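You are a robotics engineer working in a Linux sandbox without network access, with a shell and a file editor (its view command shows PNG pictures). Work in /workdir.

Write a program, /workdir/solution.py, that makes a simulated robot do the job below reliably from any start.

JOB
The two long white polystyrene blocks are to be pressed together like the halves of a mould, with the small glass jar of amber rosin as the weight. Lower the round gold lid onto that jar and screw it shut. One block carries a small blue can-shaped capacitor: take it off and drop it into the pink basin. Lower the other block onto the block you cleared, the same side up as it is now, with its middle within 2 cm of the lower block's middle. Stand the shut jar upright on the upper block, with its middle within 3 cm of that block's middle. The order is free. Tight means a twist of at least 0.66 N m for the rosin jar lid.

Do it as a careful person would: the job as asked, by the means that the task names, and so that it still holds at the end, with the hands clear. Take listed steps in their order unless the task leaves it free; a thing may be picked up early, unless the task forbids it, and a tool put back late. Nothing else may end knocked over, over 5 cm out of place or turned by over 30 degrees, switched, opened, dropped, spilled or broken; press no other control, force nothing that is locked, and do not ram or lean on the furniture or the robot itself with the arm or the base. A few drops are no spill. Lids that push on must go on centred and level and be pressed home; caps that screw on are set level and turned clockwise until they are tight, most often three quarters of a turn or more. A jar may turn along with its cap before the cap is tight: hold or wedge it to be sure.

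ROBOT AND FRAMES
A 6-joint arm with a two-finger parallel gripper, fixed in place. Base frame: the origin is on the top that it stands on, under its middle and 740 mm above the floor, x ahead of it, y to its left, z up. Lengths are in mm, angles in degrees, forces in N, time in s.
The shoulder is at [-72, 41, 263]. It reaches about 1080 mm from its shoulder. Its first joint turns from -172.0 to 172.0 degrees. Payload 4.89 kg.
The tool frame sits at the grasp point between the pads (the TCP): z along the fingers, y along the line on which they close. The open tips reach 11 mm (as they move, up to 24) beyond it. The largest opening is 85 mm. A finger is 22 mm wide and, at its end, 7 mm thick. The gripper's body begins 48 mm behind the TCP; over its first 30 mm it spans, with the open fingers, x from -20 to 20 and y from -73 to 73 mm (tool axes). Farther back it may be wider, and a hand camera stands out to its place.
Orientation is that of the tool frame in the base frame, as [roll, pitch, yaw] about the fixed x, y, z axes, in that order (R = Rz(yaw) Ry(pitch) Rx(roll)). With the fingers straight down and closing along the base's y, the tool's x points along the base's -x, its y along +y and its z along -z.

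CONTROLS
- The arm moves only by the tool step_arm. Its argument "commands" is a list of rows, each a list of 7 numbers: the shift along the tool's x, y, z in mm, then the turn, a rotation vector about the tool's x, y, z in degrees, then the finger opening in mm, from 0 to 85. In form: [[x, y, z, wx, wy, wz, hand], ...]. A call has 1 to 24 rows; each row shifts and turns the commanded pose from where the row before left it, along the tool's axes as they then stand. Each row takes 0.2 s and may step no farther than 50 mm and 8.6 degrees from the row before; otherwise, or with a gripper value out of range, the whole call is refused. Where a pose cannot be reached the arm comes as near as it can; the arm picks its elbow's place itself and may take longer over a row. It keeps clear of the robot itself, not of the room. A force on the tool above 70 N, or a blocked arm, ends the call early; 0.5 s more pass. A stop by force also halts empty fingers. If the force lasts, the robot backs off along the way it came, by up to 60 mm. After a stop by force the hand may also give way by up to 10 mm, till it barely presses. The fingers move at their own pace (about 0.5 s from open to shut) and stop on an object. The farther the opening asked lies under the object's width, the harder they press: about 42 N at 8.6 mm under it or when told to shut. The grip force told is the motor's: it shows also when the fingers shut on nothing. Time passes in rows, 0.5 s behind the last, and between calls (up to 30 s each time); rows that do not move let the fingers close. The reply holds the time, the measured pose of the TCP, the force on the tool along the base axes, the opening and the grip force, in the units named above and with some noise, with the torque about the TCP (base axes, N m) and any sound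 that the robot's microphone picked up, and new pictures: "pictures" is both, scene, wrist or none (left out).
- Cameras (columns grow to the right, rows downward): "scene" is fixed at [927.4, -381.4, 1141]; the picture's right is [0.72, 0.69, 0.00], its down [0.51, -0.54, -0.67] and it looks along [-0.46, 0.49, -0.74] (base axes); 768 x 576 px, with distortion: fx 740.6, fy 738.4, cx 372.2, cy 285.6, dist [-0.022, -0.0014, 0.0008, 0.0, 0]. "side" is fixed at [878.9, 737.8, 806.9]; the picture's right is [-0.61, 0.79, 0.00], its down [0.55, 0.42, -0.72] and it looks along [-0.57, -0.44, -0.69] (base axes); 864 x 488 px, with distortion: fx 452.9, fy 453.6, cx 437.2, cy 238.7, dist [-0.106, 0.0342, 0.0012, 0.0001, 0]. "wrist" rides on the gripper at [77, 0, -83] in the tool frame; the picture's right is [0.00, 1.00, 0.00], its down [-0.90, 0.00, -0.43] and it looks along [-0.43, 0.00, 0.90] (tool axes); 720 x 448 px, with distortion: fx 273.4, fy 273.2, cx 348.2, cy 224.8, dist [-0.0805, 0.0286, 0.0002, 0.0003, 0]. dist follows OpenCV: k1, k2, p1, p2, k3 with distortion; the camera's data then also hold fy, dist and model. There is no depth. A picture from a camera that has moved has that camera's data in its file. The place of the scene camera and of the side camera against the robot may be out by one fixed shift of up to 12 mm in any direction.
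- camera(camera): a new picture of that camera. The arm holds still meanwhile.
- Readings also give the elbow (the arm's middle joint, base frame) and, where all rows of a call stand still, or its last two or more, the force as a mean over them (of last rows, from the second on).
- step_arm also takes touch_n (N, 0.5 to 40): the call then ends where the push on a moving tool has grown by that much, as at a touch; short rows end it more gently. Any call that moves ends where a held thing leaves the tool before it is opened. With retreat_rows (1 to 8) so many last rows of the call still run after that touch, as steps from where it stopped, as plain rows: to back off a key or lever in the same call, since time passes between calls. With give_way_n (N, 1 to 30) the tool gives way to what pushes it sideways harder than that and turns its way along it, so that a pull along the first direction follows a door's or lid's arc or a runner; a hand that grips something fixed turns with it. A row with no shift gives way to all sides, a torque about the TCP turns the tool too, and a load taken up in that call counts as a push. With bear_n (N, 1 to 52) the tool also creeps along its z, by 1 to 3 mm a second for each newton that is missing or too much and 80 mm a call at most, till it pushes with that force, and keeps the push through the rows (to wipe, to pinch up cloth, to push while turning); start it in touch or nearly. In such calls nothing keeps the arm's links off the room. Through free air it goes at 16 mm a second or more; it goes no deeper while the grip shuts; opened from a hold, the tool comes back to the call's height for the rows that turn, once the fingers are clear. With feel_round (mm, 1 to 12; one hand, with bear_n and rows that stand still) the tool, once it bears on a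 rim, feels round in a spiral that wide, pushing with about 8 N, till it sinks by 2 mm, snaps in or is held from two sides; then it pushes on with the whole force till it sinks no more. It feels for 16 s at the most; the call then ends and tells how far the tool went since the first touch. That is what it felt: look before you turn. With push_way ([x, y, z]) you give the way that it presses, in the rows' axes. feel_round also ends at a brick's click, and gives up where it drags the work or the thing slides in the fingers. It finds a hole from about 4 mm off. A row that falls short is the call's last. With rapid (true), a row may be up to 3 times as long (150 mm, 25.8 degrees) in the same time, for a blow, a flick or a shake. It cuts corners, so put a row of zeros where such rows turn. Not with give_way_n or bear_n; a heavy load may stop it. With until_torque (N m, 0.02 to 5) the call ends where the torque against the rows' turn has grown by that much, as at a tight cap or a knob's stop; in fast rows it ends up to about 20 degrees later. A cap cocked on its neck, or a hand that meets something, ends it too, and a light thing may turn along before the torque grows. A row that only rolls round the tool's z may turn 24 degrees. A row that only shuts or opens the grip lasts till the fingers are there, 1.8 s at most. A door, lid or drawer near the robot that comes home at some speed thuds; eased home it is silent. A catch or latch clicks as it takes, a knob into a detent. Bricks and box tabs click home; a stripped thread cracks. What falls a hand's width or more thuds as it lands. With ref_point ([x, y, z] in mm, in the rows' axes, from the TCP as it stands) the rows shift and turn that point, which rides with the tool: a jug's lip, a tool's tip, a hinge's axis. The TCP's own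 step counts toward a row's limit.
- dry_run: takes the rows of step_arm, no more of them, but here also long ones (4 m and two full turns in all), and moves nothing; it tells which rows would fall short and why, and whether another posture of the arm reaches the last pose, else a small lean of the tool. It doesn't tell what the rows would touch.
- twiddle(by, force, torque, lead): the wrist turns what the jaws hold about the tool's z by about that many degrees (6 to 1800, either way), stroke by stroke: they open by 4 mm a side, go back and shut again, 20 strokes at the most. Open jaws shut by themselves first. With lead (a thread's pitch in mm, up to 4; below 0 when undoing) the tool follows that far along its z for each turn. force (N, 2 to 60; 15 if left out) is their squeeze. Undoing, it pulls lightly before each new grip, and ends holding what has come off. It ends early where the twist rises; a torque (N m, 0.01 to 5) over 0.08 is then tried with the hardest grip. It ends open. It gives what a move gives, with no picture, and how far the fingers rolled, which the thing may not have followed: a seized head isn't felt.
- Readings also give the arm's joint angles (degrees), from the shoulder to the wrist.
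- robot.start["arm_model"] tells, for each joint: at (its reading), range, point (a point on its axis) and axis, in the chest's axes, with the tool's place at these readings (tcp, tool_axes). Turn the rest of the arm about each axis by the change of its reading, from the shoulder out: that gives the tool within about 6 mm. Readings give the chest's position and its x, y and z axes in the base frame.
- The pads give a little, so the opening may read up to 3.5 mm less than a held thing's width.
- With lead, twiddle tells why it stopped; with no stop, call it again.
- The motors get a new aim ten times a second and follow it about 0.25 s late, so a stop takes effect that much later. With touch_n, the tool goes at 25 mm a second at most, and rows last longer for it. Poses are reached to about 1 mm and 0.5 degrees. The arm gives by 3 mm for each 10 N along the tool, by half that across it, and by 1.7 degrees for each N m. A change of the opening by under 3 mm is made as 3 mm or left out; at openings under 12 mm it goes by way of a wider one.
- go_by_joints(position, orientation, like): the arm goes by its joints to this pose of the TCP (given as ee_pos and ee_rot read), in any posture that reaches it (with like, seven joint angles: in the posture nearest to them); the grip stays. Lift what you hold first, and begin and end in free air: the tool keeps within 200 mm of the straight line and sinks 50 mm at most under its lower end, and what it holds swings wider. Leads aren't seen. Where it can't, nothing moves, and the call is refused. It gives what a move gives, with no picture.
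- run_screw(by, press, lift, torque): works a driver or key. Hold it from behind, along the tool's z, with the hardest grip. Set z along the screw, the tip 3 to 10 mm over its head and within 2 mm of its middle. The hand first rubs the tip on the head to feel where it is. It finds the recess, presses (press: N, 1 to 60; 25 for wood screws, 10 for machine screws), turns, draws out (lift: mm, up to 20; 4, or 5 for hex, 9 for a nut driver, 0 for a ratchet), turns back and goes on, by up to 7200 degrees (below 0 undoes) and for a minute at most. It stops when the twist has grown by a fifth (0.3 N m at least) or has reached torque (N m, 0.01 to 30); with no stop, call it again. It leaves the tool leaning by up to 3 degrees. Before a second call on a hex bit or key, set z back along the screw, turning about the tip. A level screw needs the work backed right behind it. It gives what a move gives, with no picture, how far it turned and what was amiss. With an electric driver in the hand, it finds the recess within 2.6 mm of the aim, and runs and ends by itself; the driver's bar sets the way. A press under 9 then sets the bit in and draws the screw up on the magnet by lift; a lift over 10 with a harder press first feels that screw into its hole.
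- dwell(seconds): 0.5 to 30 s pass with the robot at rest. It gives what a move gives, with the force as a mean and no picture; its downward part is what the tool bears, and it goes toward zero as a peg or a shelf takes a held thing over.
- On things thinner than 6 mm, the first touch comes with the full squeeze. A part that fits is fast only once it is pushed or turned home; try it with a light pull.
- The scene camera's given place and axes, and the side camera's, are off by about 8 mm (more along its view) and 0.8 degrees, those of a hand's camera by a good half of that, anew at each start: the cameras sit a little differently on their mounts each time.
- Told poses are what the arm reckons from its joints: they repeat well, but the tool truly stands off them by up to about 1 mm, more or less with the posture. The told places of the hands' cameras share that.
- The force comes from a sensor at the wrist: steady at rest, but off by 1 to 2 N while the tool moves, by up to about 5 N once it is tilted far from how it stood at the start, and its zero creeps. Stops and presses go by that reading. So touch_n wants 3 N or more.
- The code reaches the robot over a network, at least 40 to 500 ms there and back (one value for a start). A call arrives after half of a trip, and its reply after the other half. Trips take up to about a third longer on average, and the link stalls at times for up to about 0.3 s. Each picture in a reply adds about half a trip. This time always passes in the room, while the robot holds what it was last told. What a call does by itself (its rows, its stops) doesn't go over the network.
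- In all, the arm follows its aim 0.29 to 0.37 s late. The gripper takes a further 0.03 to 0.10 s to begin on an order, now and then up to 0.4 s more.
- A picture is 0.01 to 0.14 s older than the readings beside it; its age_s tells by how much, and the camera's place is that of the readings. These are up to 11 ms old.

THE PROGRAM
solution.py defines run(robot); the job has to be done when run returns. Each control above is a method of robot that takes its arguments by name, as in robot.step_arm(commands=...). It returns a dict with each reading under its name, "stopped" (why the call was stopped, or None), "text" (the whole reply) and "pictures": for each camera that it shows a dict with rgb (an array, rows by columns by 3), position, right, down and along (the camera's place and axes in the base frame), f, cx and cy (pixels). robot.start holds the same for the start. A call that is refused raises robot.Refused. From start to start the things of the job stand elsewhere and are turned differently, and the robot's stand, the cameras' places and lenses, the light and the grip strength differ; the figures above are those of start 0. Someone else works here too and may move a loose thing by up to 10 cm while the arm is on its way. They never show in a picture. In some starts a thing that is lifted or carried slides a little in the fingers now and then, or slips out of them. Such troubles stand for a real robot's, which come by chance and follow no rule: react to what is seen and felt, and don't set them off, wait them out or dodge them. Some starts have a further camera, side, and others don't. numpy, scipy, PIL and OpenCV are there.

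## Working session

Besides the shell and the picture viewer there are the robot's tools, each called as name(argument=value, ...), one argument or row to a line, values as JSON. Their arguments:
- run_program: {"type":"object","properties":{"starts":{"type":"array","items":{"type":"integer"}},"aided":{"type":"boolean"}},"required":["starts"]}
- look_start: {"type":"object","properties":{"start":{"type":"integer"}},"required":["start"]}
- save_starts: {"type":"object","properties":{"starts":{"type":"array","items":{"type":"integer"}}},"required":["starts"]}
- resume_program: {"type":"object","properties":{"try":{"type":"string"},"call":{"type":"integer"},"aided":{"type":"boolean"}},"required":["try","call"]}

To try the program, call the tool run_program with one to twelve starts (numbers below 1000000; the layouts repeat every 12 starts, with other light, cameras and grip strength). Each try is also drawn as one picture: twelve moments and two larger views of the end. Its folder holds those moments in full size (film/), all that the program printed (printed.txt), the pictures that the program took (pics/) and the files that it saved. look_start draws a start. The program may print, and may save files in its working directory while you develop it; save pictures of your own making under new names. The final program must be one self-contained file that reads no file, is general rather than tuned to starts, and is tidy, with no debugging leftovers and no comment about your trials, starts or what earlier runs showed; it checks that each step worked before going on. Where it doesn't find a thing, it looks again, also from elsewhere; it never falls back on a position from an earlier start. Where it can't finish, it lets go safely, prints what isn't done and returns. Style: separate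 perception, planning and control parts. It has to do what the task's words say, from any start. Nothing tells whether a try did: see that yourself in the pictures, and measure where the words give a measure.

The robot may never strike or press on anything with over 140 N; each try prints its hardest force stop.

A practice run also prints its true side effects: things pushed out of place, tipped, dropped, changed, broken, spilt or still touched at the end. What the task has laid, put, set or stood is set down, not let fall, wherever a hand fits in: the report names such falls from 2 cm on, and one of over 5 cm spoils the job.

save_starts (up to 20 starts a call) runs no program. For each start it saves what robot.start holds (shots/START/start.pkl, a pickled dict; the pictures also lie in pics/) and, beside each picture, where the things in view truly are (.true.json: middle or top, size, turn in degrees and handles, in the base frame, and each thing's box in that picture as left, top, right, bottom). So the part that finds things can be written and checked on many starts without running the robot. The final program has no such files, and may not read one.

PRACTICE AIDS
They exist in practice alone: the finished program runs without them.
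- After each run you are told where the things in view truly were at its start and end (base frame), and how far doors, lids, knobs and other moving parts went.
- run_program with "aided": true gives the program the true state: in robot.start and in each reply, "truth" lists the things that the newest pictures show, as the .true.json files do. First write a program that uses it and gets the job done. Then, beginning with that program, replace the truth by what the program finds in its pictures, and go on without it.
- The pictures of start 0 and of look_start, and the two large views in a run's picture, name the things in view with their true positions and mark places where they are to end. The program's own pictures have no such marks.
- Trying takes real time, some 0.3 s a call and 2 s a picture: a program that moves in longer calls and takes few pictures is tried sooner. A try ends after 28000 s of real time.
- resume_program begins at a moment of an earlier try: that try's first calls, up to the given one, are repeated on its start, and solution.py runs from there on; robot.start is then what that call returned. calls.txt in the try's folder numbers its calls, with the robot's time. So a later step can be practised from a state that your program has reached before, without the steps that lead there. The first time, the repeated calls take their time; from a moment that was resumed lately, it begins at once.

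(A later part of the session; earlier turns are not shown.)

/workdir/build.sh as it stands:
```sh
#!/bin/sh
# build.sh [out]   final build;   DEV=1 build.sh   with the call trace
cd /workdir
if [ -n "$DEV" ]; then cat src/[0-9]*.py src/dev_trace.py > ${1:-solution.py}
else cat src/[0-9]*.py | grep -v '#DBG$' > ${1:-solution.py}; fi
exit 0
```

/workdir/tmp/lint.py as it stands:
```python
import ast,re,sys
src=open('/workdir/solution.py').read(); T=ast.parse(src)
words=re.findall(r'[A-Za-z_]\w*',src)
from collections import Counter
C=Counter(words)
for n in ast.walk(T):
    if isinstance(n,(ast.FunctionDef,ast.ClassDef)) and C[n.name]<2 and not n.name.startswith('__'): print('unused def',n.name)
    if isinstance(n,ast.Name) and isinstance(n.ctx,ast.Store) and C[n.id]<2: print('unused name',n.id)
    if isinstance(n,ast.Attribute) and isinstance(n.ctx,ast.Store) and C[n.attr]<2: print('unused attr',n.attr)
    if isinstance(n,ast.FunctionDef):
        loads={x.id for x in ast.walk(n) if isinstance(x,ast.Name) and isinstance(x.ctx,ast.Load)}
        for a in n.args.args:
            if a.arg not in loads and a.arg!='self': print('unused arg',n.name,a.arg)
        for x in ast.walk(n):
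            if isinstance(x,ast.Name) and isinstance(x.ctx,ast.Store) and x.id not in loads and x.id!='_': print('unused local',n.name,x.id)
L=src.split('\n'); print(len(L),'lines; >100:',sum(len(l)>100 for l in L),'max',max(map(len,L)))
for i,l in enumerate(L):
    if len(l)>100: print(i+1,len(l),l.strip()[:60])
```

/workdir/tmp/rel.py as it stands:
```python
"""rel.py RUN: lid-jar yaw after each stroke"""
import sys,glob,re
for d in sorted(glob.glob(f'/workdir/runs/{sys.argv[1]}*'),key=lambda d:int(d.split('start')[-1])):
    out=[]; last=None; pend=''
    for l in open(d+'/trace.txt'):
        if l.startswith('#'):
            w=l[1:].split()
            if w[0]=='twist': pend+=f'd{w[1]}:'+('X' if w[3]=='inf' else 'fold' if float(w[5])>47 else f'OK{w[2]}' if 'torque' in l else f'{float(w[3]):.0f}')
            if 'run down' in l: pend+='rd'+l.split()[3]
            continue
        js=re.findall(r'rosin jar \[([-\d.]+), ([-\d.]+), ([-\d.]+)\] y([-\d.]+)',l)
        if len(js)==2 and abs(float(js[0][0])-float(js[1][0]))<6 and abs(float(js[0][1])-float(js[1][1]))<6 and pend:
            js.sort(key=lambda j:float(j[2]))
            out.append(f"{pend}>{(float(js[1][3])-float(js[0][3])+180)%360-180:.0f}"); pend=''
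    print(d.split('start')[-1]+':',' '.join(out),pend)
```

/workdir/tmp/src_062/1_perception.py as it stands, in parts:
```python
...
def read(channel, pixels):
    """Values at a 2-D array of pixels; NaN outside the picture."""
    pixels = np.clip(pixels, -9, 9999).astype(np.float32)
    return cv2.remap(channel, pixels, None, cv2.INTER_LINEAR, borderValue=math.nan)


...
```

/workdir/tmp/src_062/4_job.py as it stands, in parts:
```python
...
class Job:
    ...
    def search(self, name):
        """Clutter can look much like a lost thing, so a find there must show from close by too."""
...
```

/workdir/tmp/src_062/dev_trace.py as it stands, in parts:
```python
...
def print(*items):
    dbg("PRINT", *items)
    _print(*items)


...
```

```bash
cd /workdir; grep -n "until_torque" runs/062_start225/calls.txt | cut -c1-330 | head -8; echo; for s in 224 225 226 227 228 229 230 231 232 233 234 235; do echo -n "$s:$(grep -c 'rapid' runs/062_start$s/calls.txt) "; done; echo; for r in 046 048; do for d in runs/${r}_*; do echo -n "${d##*start}:$(grep -c 'rapid' $d/calls.txt) "; done; echo; done; python tmp/sum.py 058 | grep -o "^[0-9]*:\|tw [^|]*" | tr '\n' ' '
```

```text
224:0 225:0 226:0 227:0 228:0 229:0 230:0 231:0 232:0 233:0 234:0 235:0 
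200:0 201:0 202:0 203:0 204:0 205:0 206:0 207:0 208:0 209:0 210:0 211:0 
212:0 213:0 214:0 215:0 216:0 217:0 218:0 219:0 220:0 221:0 222:0 223:0 
212: tw 66/0.63 68/0.67 OK0.72  213: tw OK0.72  214: tw OK0.72  215: tw 66/0.69 67/0.69 OK0.72  216: tw 67/0.39 67/0.64 66/0.15 OK0.72  217: tw 65/0.40 OK0.72  218: tw 67/0.28  tw 66/0.35  tw 68/0.25  tw OK0.72  219: tw 65/0.74 OK0.72  220: tw OK0.72  221: tw OK0.72  222: tw OK0.72  223: tw 65/0.61 OK0.72  # notes (dev only)
```

```bash
cd /workdir && head -5 runs/062_start225/calls.txt | cut -c1-300; sed -n 60,90p runs/062_start225/calls.txt | cut -c1-260; for r in 058 059 060 061; do python tmp/sum.py $r | grep -o "^[0-9]*:\|tw [^|]*\|FORCESTOP[^|]*" | tr '\n' ' ' | sed 's/  tw / /g'; echo; done
```

```text
1 0.2 s camera
2 1.3 s camera
3 2.6 s camera
4 3.2 s camera
5 3.8 s camera
60 126.3 s step_arm
61 127.9 s step_arm
62 131.7 s step_arm
63 133.6 s step_arm
64 135.0 s step_arm
65 136.8 s step_arm
66 137.2 s camera
67 139.3 s step_arm
68 139.7 s camera
69 141.5 s step_arm
70 143.9 s step_arm
71 145.1 s step_arm
72 147.1 s step_arm
73 147.5 s camera
74 149.4 s step_arm
75 150.6 s step_arm
76 151.8 s step_arm
77 153.0 s step_arm
78 155.2 s step_arm
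79 158.1 s step_arm
80 159.6 s step_arm
81 162.4 s step_arm
82 162.8 s camera
83 164.7 s step_arm
84 166.9 s step_arm
85 170.4 s step_arm
86 172.4 s step_arm
87 175.3 s step_arm
88 175.7 s camera
89 177.5 s step_arm
90 179.7 s step_arm
212: tw 66/0.63 68/0.67 OK0.72  213: tw OK0.72  214: tw OK0.72  215: tw 66/0.69 67/0.69 OK0.72  216: tw 67/0.39 67/0.64 66/0.15 OK0.72  217: tw 65/0.40 OK0.72  218: tw 67/0.28 66/0.35 68/0.25 OK0.72  219: tw 65/0.74 OK0.72  220: tw OK0.72  221: tw OK0.72  222: tw OK0.72  223: tw 65/0.61 OK0.72  
212: tw 65/0.70 OK0.72  213: 214: tw 67/0.27 OK0.72  216: tw 67/0.67 66/0.64 OK0.72  218: tw 68/0.38 OK0.72  223: tw 65/0.63 OK0.72  
213: tw OK0.72  214: tw 67/0.35 OK0.72  215: tw 66/0.30 OK0.72  217: tw 66/0.38 OK0.72  219: tw 64/0.70 OK0.72  220: tw OK0.72  
214: tw 67/0.40 OK0.72  217: tw 66/0.70 OK0.72  218: tw 67/0.64 OK0.72  
```

```bash
cd /workdir && DEV=1 ./build.sh
```

```text
(no output)
```

run_program(
  starts=[224,225,227],
  aided=true,
)

```text
start 224: the program ran to its end; ended at 242 s after 124 calls; force stops 0; side effects: none; picture: runs/063_start224/film.png
truly, at the start (base frame, mm): rosin jar middle [564.0, 404.0, 21.0], turned -124.0 degrees; dead capacitor middle [368.0, 368.0, 108.0], turned -135.0 degrees; scrap basin middle [392.0, -24.0, 52.0], turned -135.0 degrees; polystyrene packing block middle [269.0, 301.0, 45.0], turned -135.0 degrees; polystyrene packing block middle [368.0, 368.0, 45.0], turned -135.0 degrees
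truly, at the end (base frame, mm): rosin jar middle [368.0, 369.0, 200.0], turned 151.0 degrees; dead capacitor middle [362.0, -38.0, 22.0], turned 107.0 degrees; scrap basin middle [392.0, -24.0, 52.0], turned -135.0 degrees; polystyrene packing block middle [368.0, 368.0, 135.0], turned -135.0 degrees; polystyrene packing block middle [368.0, 368.0, 45.0], turned -135.0 degrees; rosin jar lid middle [368.0, 369.0, 219.0], turned 142.0 degrees; memory stick middle [483.0, 250.0, 35.0], turned -135.0 degrees; usb hub middle [463.0, 230.0, 9.0], turned -135.0 degrees
truly, parts that move: up arrow key slides from 0 (shut) to 1 (open) mm: -0 at the start, -0 to -0 on the way, -0 at the end; slash key slides from 0 (shut) to 1 (open) mm: -0 at the start, -0 to -0 on the way, -0 at the end; close bracket key slides from 0 (shut) to 1 (open) mm: -0 at the start, -0 to -0 on the way, -0 at the end; enter key slides from 0 (shut) to 1 (open) mm: -0 at the start, -0 to -0 on the way, -0 at the end; equals key slides from 0 (shut) to 1 (open) mm: -0 at the start, -0 to -0 on the way, -0 at the end; lamp switch slides from 0 (shut) to 12 (open) mm: 12 at the start, 12 to 12 on the way, 12 at the end; forward arrow key slides from 0 (shut) to 1 (open) mm: -0 at the start, -0 to -0 on the way, -0 at the end; quote key slides from 0 (shut) to 1 (open) mm: -0 at the start, -0 to -0 on the way, -0 at the end
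The job is done.

start 225: the program ran to its end; ended at 412 s after 206 calls; force stops 1, the hardest at 72 N; side effects: none; picture: runs/063_start225/film.png
truly, at the start (base frame, mm): rosin jar middle [813.0, 58.0, 21.0], turned 81.0 degrees; dead capacitor middle [570.0, 0.0, 108.0], turned 180.0 degrees; scrap basin middle [310.0, -295.0, 52.0], turned 180.0 degrees; polystyrene packing block middle [424.0, 7.0, 45.0], turned -180.0 degrees; polystyrene packing block middle [570.0, 0.0, 45.0], turned -180.0 degrees; memory stick middle [568.0, -165.0, 35.0], turned 180.0 degrees; usb hub middle [540.0, -165.0, 9.0], turned 180.0 degrees; rosin jar lid middle [820.0, -50.0, 5.0], turned -180.0 degrees; touch screen middle [617.0, -341.0, 25.0], turned 176.0 degrees; hub cable middle [436.0, -316.0, 7.0]; black wire offcut middle [389.0, -355.0, 63.0]; reversing camera lead middle [824.0, -283.0, 4.0]; screen cable middle [466.0, -362.0, 7.0]; touch screen cable middle [462.0, -379.0, 11.0]; old heat sink middle [325.0, -259.0, 13.0], turned 165.0 degrees
truly, at the end (base frame, mm): rosin jar middle [570.0, -1.0, 200.0], turned 126.0 degrees; dead capacitor middle [275.0, -285.0, 22.0], turned 61.0 degrees; scrap basin middle [310.0, -295.0, 52.0], turned 180.0 degrees; polystyrene packing block middle [570.0, -1.0, 135.0], turned 180.0 degrees; polystyrene packing block middle [570.0, 0.0, 45.0], turned -180.0 degrees; rosin jar lid middle [570.0, -1.0, 219.0], turned -93.0 degrees; memory stick middle [568.0, -165.0, 35.0], turned 180.0 degrees; usb hub middle [540.0, -165.0, 9.0], turned 180.0 degrees
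truly, parts that move: copy key slides from 0 (shut) to 1 (open) mm: -0 at the start, -0 to -0 on the way, -0 at the end; equals key slides from 0 (shut) to 1 (open) mm: -0 at the start, -0 to -0 on the way, -0 at the end; mute key slides from 0 (shut) to 1 (open) mm: -0 at the start, -0 to -0 on the way, -0 at the end; minus key slides from 0 (shut) to 1 (open) mm: -0 at the start, -0 to -0 on the way, -0 at the end; close bracket key slides from 0 (shut) to 1 (open) mm: -0 at the start, -0 to -0 on the way, -0 at the end; function four key slides from 0 (shut) to 1 (open) mm: -0 at the start, -0 to -0 on the way, -0 at the end; function five key slides from 0 (shut) to 1 (open) mm: -0 at the start, -0 to -0 on the way, -0 at the end; open bracket key slides from 0 (shut) to 1 (open) mm: -0 at the start, -0 to -0 on the way, -0 at the end
tighten: the jar turns along before the lid is tight
The job is done.

start 227: the program ran to its end; ended at 266 s after 136 calls; force stops 0; side effects: none; picture: runs/063_start227/film.png
truly, at the start (base frame, mm): rosin jar middle [791.0, -95.0, 21.0], turned -179.0 degrees; dead capacitor middle [670.0, 0.0, 108.0], turned 180.0 degrees; scrap basin middle [410.0, -295.0, 52.0], turned 180.0 degrees; polystyrene packing block middle [466.0, 27.0, 45.0], turned -180.0 degrees; polystyrene packing block middle [670.0, 0.0, 45.0], turned -180.0 degrees
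truly, at the end (base frame, mm): rosin jar middle [671.0, -2.0, 200.0], turned 77.0 degrees; dead capacitor middle [378.0, -285.0, 22.0], turned 59.0 degrees; scrap basin middle [410.0, -295.0, 52.0], turned 180.0 degrees; polystyrene packing block middle [671.0, 0.0, 135.0], turned 180.0 degrees; polystyrene packing block middle [670.0, 0.0, 45.0], turned -180.0 degrees; rosin jar lid middle [671.0, -2.0, 219.0], turned 98.0 degrees; memory stick middle [668.0, -165.0, 35.0], turned 180.0 degrees; usb hub middle [640.0, -165.0, 9.0], turned 180.0 degrees
truly, parts that move: up arrow key slides from 0 (shut) to 1 (open) mm: -0 at the start, -0 to -0 on the way, -0 at the end; slash key slides from 0 (shut) to 1 (open) mm: -0 at the start, -0 to -0 on the way, -0 at the end; close bracket key slides from 0 (shut) to 1 (open) mm: -0 at the start, -0 to -0 on the way, -0 at the end; enter key slides from 0 (shut) to 1 (open) mm: -0 at the start, -0 to -0 on the way, -0 at the end; equals key slides from 0 (shut) to 1 (open) mm: -0 at the start, -0 to -0 on the way, -0 at the end; lamp switch slides from 0 (shut) to 12 (open) mm: 12 at the start, 12 to 12 on the way, 12 at the end; forward arrow key slides from 0 (shut) to 1 (open) mm: -0 at the start, -0 to -0 on the way, -0 at the end; quote key slides from 0 (shut) to 1 (open) mm: -0 at the start, -0 to -0 on the way, -0 at the end
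shut_jar: the fingers did not get round the jar
The job is done.
```

```bash
cd /workdir && cp tmp/good_062.py solution.py; python tmp/rel.py 063; for s in 224 225 227; do echo == $s; grep "^#   twist" runs/063_start$s/trace.txt | cut -c4-80; grep "grip>set_opening" runs/063_start$s/trace.txt | sed 's/.*o=//' | tr '\n' ' '; done
```

```text
224: rd84>8 d29.9:67>-8 d30.0:OK0.72>-9 
225: rd99>156 d34.9:63>142 d34.9:65>142 d34.9:66>141 d34.9:X>142 d33.4:62>142 d33.4:58>142 d33.4:58>142 d33.4:56>142 d33.4:62>142 d35.8:60>142 d35.8:67>141 d35.9:41>141 d35.9:58>141 d35.9:OK0.69>142 
227: rd85>39 d35.3:66>22 d36.4:OK0.72>21 
== 224
 twist 29.9 0.72 67.3 0.53 32.8 
 twist 30.0 0.72 7.1 -0.04 28.3 row 7: the torque grew by the
24.8/33.1  62.4/32.5  56.8/37.3  60.1/37.2  62.8/32.5  == 225
 twist 34.9 0.72 62.6 0.13 25.2 
 twist 34.9 0.72 65.4 0.08 35.1 
 twist 34.9 0.72 65.8 0.21 31.8 
 twist 34.9 0.72 inf 0.04 31.8 row 7: the force on the tool 
 twist 33.4 0.69 62.0 0.15 34.4 
 twist 33.4 0.69 57.8 0.16 35.5 
 twist 33.4 0.69 58.3 0.0 46.2 
 twist 33.4 0.69 55.6 -0.06 38.5 
 twist 33.4 0.69 62.4 0.29 32.9 
 twist 35.8 0.72 59.6 -0.1 40.0 
 twist 35.8 0.72 67.2 0.31 33.7 
 twist 35.9 0.72 41.4 0.01 45.9 
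 twist 35.9 0.72 58.2 0.12 30.3 
 twist 35.9 0.69 1.3 0.01 32.9 row 7: the torque grew by the
24.8/41.9  56.2/41.8  59.9/42.8  63.3/42.2  == 227
 twist 35.3 0.72 65.5 0.3 32.9 
 twist 36.4 0.72 8.0 0.05 22.8 row 7: the torque grew by the
24.8/39.8  63.7/40.2  56.8/39.9  60.0/40.1  62.3/32.2  
```

```bash
cd /workdir && cat > tmp/gs.py <<'E'
import glob,re,sys
rows=[]
for d in sorted(glob.glob('/workdir/runs/0[4-6]*_start*')):
    try: L=open(d+'/trace.txt').read().split('\n')
    except: continue
    g=[float(re.search(r'o=[\d.]+/([\d.]+)',l)[1]) for l in L if 'grip>set_opening' in l]
    t=[]
    for l in L:
        if l.startswith('#   twist'):
            w=l[1:].split(); t.append('X' if w[3]=='inf' else 'fold' if float(w[5])>47 else f'OK{w[2][1:]}' if 'torque' in l else f'{float(w[3]):.0f}/{float(w[4]):.2f}/{float(w[5]):.0f}'.replace('0.','.'))
    if g and t: rows.append((max(g),d.split('/')[-1].replace('_start',':'),' '.join(t)[:170]))
for r in sorted(rows): print(*r)
E
python tmp/gs.py; cat exp.sh tmp/exp_head.py tmp/exp11.py
```

```text
22.0 041:143 64/.65/46 67/.66/46 OK.72
22.2 042:159 64/.59/42 66/.37/46 OK.72
22.5 043:157 67/.71/43 64/.63/42 OK.72
22.6 042:161 OK.72
22.7 045:157 66/.62/40 67/.68/42 69/.68/43 65/.68/42 OK.69
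22.8 042:157 66/.71/40 67/.68/42 fold OK.72
22.8 043:176 63/.62/43 OK.72
23.0 044:157 66/.69/40 OK.72
23.9 041:147 64/.64/40 66/.62/46 OK.72
24.7 058:222 OK.72
24.7 059:223 65/.63/42 OK.72
24.8 042:165 65/.63/36 OK.72
24.8 047:182 66/.70/37 67/.68/38 OK.72
24.8 049:223 65/.69/42 67/.63/42 OK.72
25.1 056:223 65/.61/38 68/.65/40 66/.62/38 OK.72
25.2 058:223 65/.61/38 OK.72
25.4 043:171 65/.25/40 64/.62/42 67/.67/42 OK.72
25.6 042:156 66/.34/40 67/.43/38 66/.25/38 65/.28/38 OK.69
25.7 059:212 65/.70/38 OK.72
26.0 041:148 66/.70/37 OK.72
26.1 043:173 OK.72
26.3 058:212 66/.63/39 68/.67/39 OK.72
26.6 041:135 OK.72
26.7 042:158 66/.32/36 68/.37/36 OK.72
26.8 060:219 64/.70/40 OK.72
26.9 041:144 66/.68/39 OK.72
26.9 058:215 66/.69/42 67/.69/44 OK.72
27.1 060:215 66/.30/39 OK.72
27.2 058:219 65/.74/41 OK.72
27.5 058:217 65/.40/38 OK.72
27.7 041:137 66/.69/37 64/.64/36 67/.70/35 OK.72
27.7 042:160 OK.72
27.7 060:217 66/.38/38 OK.72
28.3 061:217 66/.70/37 OK.72
28.5 045:174 OK.72
28.7 059:218 68/.38/36 OK.72
28.8 058:218 67/.28/35 66/.35/36 68/.25/37 OK.72
28.9 061:218 67/.64/36 OK.72
29.1 043:174 OK.72
29.5 044:174 64/.36/38 OK.72
29.5 061:214 67/.40/36 OK.72
29.7 043:170 65/.57/33 X 64/.60/34 OK.72
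29.8 058:214 OK.72
29.8 060:214 67/.35/35 OK.72
30.2 059:214 67/.27/35 OK.72
30.7 041:127 OK.72
30.8 058:221 OK.72
30.8 060:220 OK.72
30.9 047:187 66/.35/35 OK.72
30.9 058:220 OK.72
31.0 056:220 64/.68/35 OK.72
31.0 059:216 67/.67/38 66/.64/36 OK.72
31.3 058:216 67/.39/38 67/.64/37 66/.15/38 OK.72
32.3 042:166 OK.72
32.5 041:150 66/.38/38 67/.63/37 OK.72
32.5 043:166 66/.71/37 OK.72
32.6 043:175 65/.43/36 OK.72
32.7 043:168 66/.39/36 68/.29/36 OK.72
32.9 041:149 OK.72
32.9 044:166 67/.38/36 66/.67/36 OK.72
33.7 041:145 65/.36/34 OK.72
34.3 060:213 OK.72
34.8 058:213 OK.72
34.9 045:177 OK.72
35.0 043:177 OK.72
35.4 044:177 68/.29/33 62/.01/39 fold 64/-.04/36 OK.69
35.9 042:162 X 65/.61/36 64/.65/37 OK.72
36.1 042:163 67/.38/35 66/.68/36 OK.72
36.6 043:179 67/.42/34 69/.70/35 65/.31/33 X 64/.33/34 OK.69
37.3 063:224 67/.53/33 OK.72
37.4 043:172 67/.69/35 59/.17/42 OK.72
40.2 063:227 66/.30/33 OK.72
41.5 042:164 67/.68/34 67/.71/36 OK.72
41.7 042:167 66/.69/34 OK.72
42.8 063:225 63/.13/25 65/.08/35 66/.21/32 X 62/.15/34 58/.16/36 58/.00/46 56/-.06/38 62/.29/33 60/-.10/40 67/.31/34 41/.01/46 58/.12/30 OK.69
43.6 041:146 65/.61/36 OK.72
44.6 041:142 65/.70/36 OK.72
#!/bin/sh
cd /workdir && cat src/[0-3]*.py tmp/exp_head.py $1 > solution.py

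def make(robot):
    reach = Reach.__new__(Reach)
    reach.foot, reach.shoulder_height = np.array([60.0, 0.0]), 262.9
    return reach, Arm(robot, reach)

def truth(robot):
    r = robot.camera(camera="scene")
    t = r["truth"]; t = t["things"] if isinstance(t, dict) else t
    jar = [x for x in t if x["name"] == "rosin jar"]
    lid = [x for x in t if x["name"].startswith("rosin jar") and x["name"] != "rosin jar"]
    if not jar or not lid:
        r = robot.camera(camera="wrist")
        t = r["truth"]; t = t["things"] if isinstance(t, dict) else t
        jar = jar or [x for x in t if x["name"] == "rosin jar"]
        lid = lid or [x for x in t if x["name"].startswith("rosin jar") and x["name"] != "rosin jar"]
    return jar[0], lid[0]

def dbg(*a): print(*a)

LOG = open("log.txt", "w")
def stroke(arm, reach, xy, depth, opening, plan, comp=0.1, tilt=0.04, rapid=False, torque=2):
    pose = reach.rolled_to(Pose(xy, 43.5 + tip_reach(opening), 0.0), -30)
    arm.order = opening
    arm.move(pose.raised(8))
    arm.settle(pose.raised(8), 0.8)
    arm.feel_down(pose.raised(-4))
    zero = arm.state['torque'][2]
    swing = reach.solve(pose)[0]
    out, side = at_height(direction(swing), 0), at_height(direction(swing + 90), 0)
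    loc = lambda v: (round(float(np.dot(v, out)), 2), round(float(np.dot(v, side)), 2))
    def rows(plan, depth):
        axes, res = arm.axes, []
        for share, turn, o in plan:
            dz = share * depth
            w = axes.T @ (side * tilt * dz) + [0, 0, turn]
            res.append([*(axes.T @ (-out * comp * dz) + [0, 0, dz]), *w, o])
            axes = axes @ Rotation.from_rotvec(w, degrees=True).as_matrix()
        return res
    stopped = arm.send(rows(plan, depth), until_torque=torque, **(dict(rapid=True) if rapid else {})) or ""
    s = arm.state
    text = f"d={depth:.1f} F={s['contact_force'][2]} T={s['torque'][2] - zero:.2f} o={s['opening']}/{s['grasp_force']} {stopped[11:32]}"
    F = None if stopped else s['contact_force'][2]
    arm.order = 85.0 if arm.opening > 47 else plan[-1][2]
    arm.send(rows([(-0.5, 0, arm.order)] * 2, 0 if stopped else depth) + [[0, 0, -15, 0, 0, 0, arm.order]])
    arm.unload()
    arm.rise(10)
    return text, F


def plan(os, shares=(.3, .3, .3, .034, .033, .033), turns=(0, 0, 0, 15, 24, 24)):
    return os[0], [(0, 1, os[0])] + list(zip(shares, turns, os[1:]))

PLANS = dict(now=plan((47, 43, 39, 35, 35, 35, 35)), late=plan((47, 47, 42, 37, 32, 32, 32)),
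             late2=plan((47, 47, 43, 39, 35, 32, 32)), late3=plan((49, 49, 45, 41, 37, 33, 29)),
             late4=plan((47, 47, 47, 41, 35, 35, 35)), wide=plan((50, 50, 45, 40, 35, 35, 35)))
def run(robot):
    reach, arm = make(robot)
    jar, lid = truth(robot)
    depth = 0.96 * 67.5 * (0.09 + 0.0006 * distance(jar["centre"][:2], reach.foot))
    for rep in range(5):
        for name, (opening, steps) in PLANS.items():
            out, F = stroke(arm, reach, np.array(lid["centre"][:2]), depth, opening, steps, 0.1, 0.04, True, 0.72)
            if F is None: depth -= 0.7 * ("force" in out)
            elif F > 60: depth *= (1 + (67.3 / F - 1) * 0.3)
            j2, l2 = truth(robot)
            print(name, out, "| lid", round(wrap(lid["yaw"] - l2["yaw"])), "rel", round(wrap(l2["yaw"] - j2["yaw"])), "moved", np.array(j2["centre"][:2]) - jar["centre"][:2], file=LOG, flush=True)
            jar, lid = j2, l2
```

```bash
cd /workdir && cmp solution.py tmp/good_062.py && echo same && python tmp/lint.py; grep -c dbg solution.py; wc -l solution.py; ls; ls -d tries/062* 2>/dev/null | head -20; ls -d */062* | head
```

```text
same
1656 lines; >100: 0 max 100
0
1655 solution.py
__pycache__
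build.sh
exp.sh
pics
runs
shots
solution.py
src
start0
tmp
runs/062_start224
runs/062_start225
runs/062_start226
runs/062_start227
runs/062_start228
runs/062_start229
runs/062_start230
runs/062_start231
runs/062_start232
runs/062_start233
```

```bash
cd /workdir && ls runs/062_start225 runs/062_start225/film; for s in 224 225 226 227 228 229 230 231 232 233 234 235; do echo "== $s"; cat runs/062_start$s/printed.txt | tail -8; done
```

```text
runs/062_start225:
calls.txt
film
film.png
pics
printed.txt
solution.py

runs/062_start225/film:
00_0s.png
01_27s.png
02_52s.png
03_82s.png
04_112s.png
05_142s.png
06_188s.png
07_237s.png
08_294s.png
09_367s.png
10_457s.png
11_544s.png
== 224
tighten: the jar turns along before the lid is tight
The job is done.
== 225
tighten: the jar turns along before the lid is tight
tighten: the jar turns along before the lid is tight
The job is done.
== 226
The job is done.
== 227
shut_jar: the fingers did not get round the jar
The job is done.
== 228
The job is done.
== 229
The job is done.
== 230
The job is done.
== 231
The job is done.
== 232
The job is done.
== 233
The job is done.
== 234
The job is done.
== 235
The job is done.
```

```bash
cd /workdir && cat src/4_job.py | sed -n 1,700p | grep -n "def \|^class " ; grep -n "def \|^class " src/3_control.py
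```

```text
17:class Job:
20:    def __init__(self, robot):
36:    def travel(self, goal):
52:    def view(self):
58:    def lose(self, name, xy):
62:    def search_poses(self, name):
79:    def search(self, name):
95:    def examine(self, name, vantage):
122:    def check_hold(self):
128:    def take(self, name, steep=False):
134:    def close_on(self, name, thing, pose, opening):
155:    def reach_round_lid(self, pose, opening):
165:    def lower_onto(self, pose, early=22.0, force=5.0):
177:    def let_go(self, z):
184:    def set_down(self, spots):
188:    def shift_to_free_spot(self, name, turning):
192:    def free_hand(self):
215:    def carries_capacitor(self):
226:    def survey(self):
257:    def look_into_basin(self):
258:        def vantage(basin):
266:    def drop_into_basin(self, spot):
268:        def over(offset, z):
286:    def clear_block(self):
299:    def jar_has_room(self):
303:    def make_room_for_jar(self, vantage):
313:    def lid_is_upside_down(self):
326:    def turn_lid_over(self):
345:    def take_lid(self):
360:    def screw_lid_on(self):
381:    def touch_lid(self):
383:        def on_lid(jar):
396:    def take_lid_off(self):
405:    def shut_jar(self):
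407:        def above(jar):
424:    def tighten(self):
438:    def stack_offset(self):
445:    def check_stack(self):
449:    def examine_stack(self):
451:        def vantage(block):
459:    def stack_blocks(self):
461:        def on_top(lower):
465:        def beside(lower):
483:    def weigh_down(self):
485:        def on_top(block):
507:    def attempt(self, step, tries=8):
522:def run(robot):
5:class Arm:
12:    def __init__(self, robot, reach):
18:    def axes(self):
22:    def pose(self):
29:    def opening(self):
33:    def holding(self):
36:    def picture(self, camera):
39:    def send(self, rows, **options):
51:    def rows_through(self, poses):
62:    def move(self, *waypoints, step=40.0):
71:    def settle(self, goal, within=0.5):
79:    def feel_down(self, goal, force=4.0):
86:    def rise(self, lift, step=20.0):
89:    def rest(self, rows=3, **options):
92:    def set_opening(self, opening):
97:    def grip(self, width):
102:    def feel_round(self):
108:    def run_down(self):
115:    def unload(self):
123:    def pressing_rows(self, steps):
133:    def press_and_twist(self, depth, torque):
```

View /workdir/runs/062_start225/film.png

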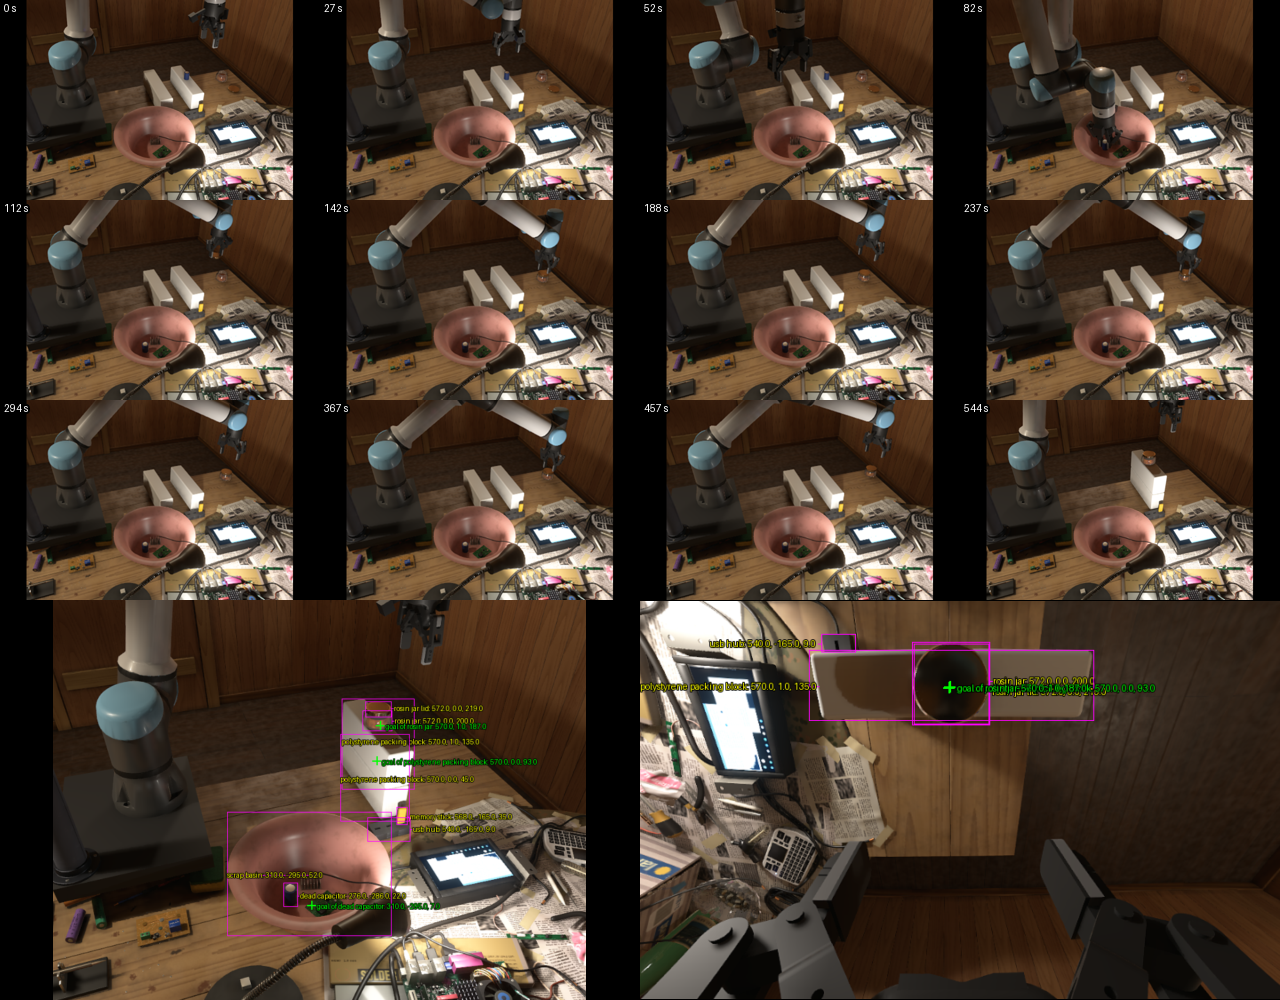

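```bash
cd /workdir && sed -n 100,175p src/3_control.py; sed -n 355,440p src/4_job.py; sed -n 500,560p src/4_job.py; grep -n "class Strokes\|class Press\|class Tight" src/*.py
```

```text
        return self.holding and -4 < self.opening - width < 3

    def feel_round(self):
        """Circle with a light press until the held lid drops over the neck on whose rim it lies."""
        self.rest(3, bear_n=8, feel_round=4)
        dbg("feel", self.state["stopped"])  #DBG
        self.unload()

    def run_down(self):
        """Turn the gripped lid clockwise under a light press until it meets its seat."""
        self.rest(3, bear_n=8)
        rows = [[0, 0, 0, 0, 0, turn, self.order] for turn in [3] * 3 + [10] * 18]
        self.send(rows, bear_n=17, until_torque=0.13)
        self.unload()

    def unload(self):
        """Back off until the tool no longer presses."""
        for _ in range(4):
            press = self.state["contact_force"][2]
            if press < 6:
                return
            self.send([[0, 0, -press / 5, 0, 0, 0, self.order]] * 2)

    def pressing_rows(self, steps):
        """Rows for steps of (depth, turn, opening) that lean against the arm's bending outwards."""
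        swing, axes, rows = self.reach.solve(self.pose)[0], self.axes, []
        for depth, turn, opening in steps:
            outward, across = (axes.T @ at_height(direction(swing + a), 0) for a in (0, 90))
            spin = 0.04 * depth * across + [0, 0, turn]
            rows.append([*depth * ([0, 0, 1] - 0.1 * outward), *spin, opening])
            axes = axes @ Rotation.from_rotvec(spin, degrees=True).as_matrix()
        return rows

    def press_and_twist(self, depth, torque):
        """With the fingertips on a lid, press it by aiming depth mm lower, turn it and lift off.

        The press holds the jar still on the bench; the fingers close as it grows, or it would
        fold them up. Returns whether the lid took the torque, and the press that was reached:
        infinite if it was more than the arm allows, None if the stroke tells nothing of it.
        """
        steps = [(share * depth, turn, self.order - shut) for share, turn, shut in self.STROKE]
        self.order = steps[-1][2]
        stopped = self.send(self.pressing_rows(steps), until_torque=torque, rapid=True) or ""
        folded = self.opening > LID.width - 10
        press = None
        if "limit" in stopped:
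            press = math.inf
        elif not stopped and self.state["torque"][2] > 0.25:
            press = self.state["contact_force"][2]
        dbg("twist", round(depth, 1), torque, "inf" if "limit" in stopped else self.state["contact_force"][2], self.state["torque"][2], self.opening, stopped[11:40])  #DBG
        if folded:
            self.order = WIDE_OPEN
        retreat = [] if stopped else self.pressing_rows([(-depth / 2, 0, self.order)] * 2)
        for _ in range(3):      # fingertips that leave the lid may end a call as a lost grip
            if not self.send(retreat + [[0, 0, -7, 0, 0, 0, self.order]] * 3):
                break
            retreat = []
        self.unload()
        return "torque grew" in stopped and not folded, press


                self.take("lid")
                break
        if not self.hold or abs(self.hold.pose.lean) > 3:
            raise Setback("the lid does not lie top up within the upright hand's reach")

    def screw_lid_on(self):
        """Take the lid, lower it onto the jar's neck and run it down to its seat."""
        self.take_lid()
        self.examine("jar", lambda jar: self.reach.rolled_to(
            Pose(jar.xy, 125.0, 0.0), -100.0).camera_over())
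        if not self.jar_has_room():
            raise Setback("the jar has been moved to where it cannot be shut")
        jar = self.things["jar"]
        pose = self.hold.pose_for(jar.xy, RESTING_LID, self.arm.pose.heading)
        self.kinds["jar"] = [JAR, SHUT_JAR]
        self.lower_onto(pose, early=14.0, force=3.5)
        dbg("lid on", np.round(self.arm.pose.point - pose.point, 1))  #DBG
        if self.arm.pose.z > pose.z + 2:
            self.arm.feel_round()
        self.arm.run_down()
        dbg("run down", round(wrap(pose.heading - self.arm.pose.heading)), round(self.arm.pose.z - pose.z, 1))  #DBG
        self.hold, self.last_seen["lid"] = None, jar.xy
        self.things["jar"] = replace(jar, kind=SHUT_JAR)
        self.arm.set_opening(CLEAR_OPENING)
        self.arm.rise(30)

    def touch_lid(self):
        """Set the fingertips on the jar's lid; returns whether it is down over the neck."""
        def on_lid(jar):
            return self.reach.rolled_to(Pose(jar.xy, jar.top + tip_reach(TIP_OPENING), 0.0), -30.0)

        self.make_room_for_jar(lambda jar: on_lid(jar).raised(80))
        pose = on_lid(self.things["jar"])
        self.arm.order = TIP_OPENING
        self.arm.move(pose.raised(10), step=25.0)
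        self.arm.settle(pose.raised(10), 0.8)
        if not self.arm.feel_down(pose.raised(-7)) or self.arm.pose.z < pose.z - 3:
            raise Setback("the fingers do not meet the lid on the jar")
        dbg("top", round(self.arm.pose.z - pose.z, 1))  #DBG
        return self.arm.pose.z < pose.z + 3

    def take_lid_off(self):
        """Lift off the loose lid that the hand is over, and lay it on the bench."""
        jar = self.things["jar"]
        lid = Thing(LID, jar.xy, RESTING_LID)
        pose = replace(self.arm.pose, z=RESTING_LID + tip_reach(LID.width))
        self.close_on("lid", lid, pose, CLEAR_OPENING)
        self.things["jar"] = replace(jar, kind=JAR)
        self.set_down(self.planner.free_spots("lid", lid, turning=False))

    def shut_jar(self):
        """Put the lid on; one that has stayed up on the jar's rim is taken off for another try."""
        def above(jar):
            return self.planner.viewpoint(jar.xy, jar.top + 170)

        self.make_room_for_jar(above)
        if self.things["jar"].kind is JAR:
            self.screw_lid_on()
            self.examine("jar", above)
        if self.things["jar"].kind is JAR:
            raise Setback("the lid is not on the jar")
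        seated = self.touch_lid()
        self.arm.rise(20)
        if not seated:
            self.take_lid_off()
            raise Setback("the lid has not dropped over the jar's neck")
        self.kinds["jar"] = [SHUT_JAR]
        self.things.pop("lid", None)

    def tighten(self):
        """Twist the lid under a press just short of the arm's limit, and prove the torque."""
        stretch = distance(self.things["jar"].xy, self.reach.foot) if "jar" in self.things else 0.0
        depth = 0.95 * FULL_PRESS * (0.09 + 0.0006 * stretch)
        for torque in TIGHT_TORQUES:
            if not self.touch_lid():
                raise Setback("the lid does not sit level on the jar")
            tight, press = self.arm.press_and_twist(depth, torque)
            if tight:
                return
            if press:
                depth *= np.clip(FULL_PRESS / press, 0.955, 1.05)
        raise Setback("the jar turns along before the lid is tight")

    def stack_offset(self):
        """How far the upper block is from the middle of the lower; infinite if it is not on it."""
        lower, upper = self.things.get(LOWER), self.things.get(UPPER)
            jar.xy, jar.top + 120, self.arm.pose.heading).camera_over())
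        jar, upper = self.things["jar"], self.things[UPPER]
        dbg("end", distance(jar.xy, upper.xy), jar.z, self.stack_offset())  #DBG
        if jar.z != upper.top or distance(jar.xy, upper.xy) > JAR_SLACK:
            raise Setback("the jar does not stand on the middle of the upper block")
        self.check_stack()

    def attempt(self, step, tries=8):
        """Take a step, again after each setback; returns whether it worked."""
        for _ in range(tries):
            try:
                step()
                return True
            except FAILURES as failure:
                print(f"{step.__name__}: {failure}")
                try:
                    self.free_hand()
                except FAILURES as second:
                    print(f"freeing the hand: {second}")
        return False


def run(robot):
    job = Job(robot)
    aims = {job.survey: "finding the things",
            job.clear_block: "dropping the capacitor into the basin",
            job.shut_jar: "putting the lid on the jar",
            job.tighten: "proving the lid tight",
            job.stack_blocks: "stacking the blocks",
            job.weigh_down: "standing the jar on the blocks"}
    # Each step with those that it needs. A capacitor that has fallen between the blocks
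    # comes within reach once they are stacked.
    order = [(job.survey, []),
             (job.clear_block, [job.survey]),
             (job.shut_jar, [job.survey]),
             (job.tighten, [job.shut_jar]),
             (job.stack_blocks, [job.survey]),
             (job.clear_block, [job.stack_blocks]),
             (job.weigh_down, [job.shut_jar, job.stack_blocks])]
    for step, needs in order:
        if step in aims and not any(need in aims for need in needs) and job.attempt(step):
            del aims[step]
    print("Not done: " + "; ".join(aims.values()) + "." if aims else "The job is done.")
```

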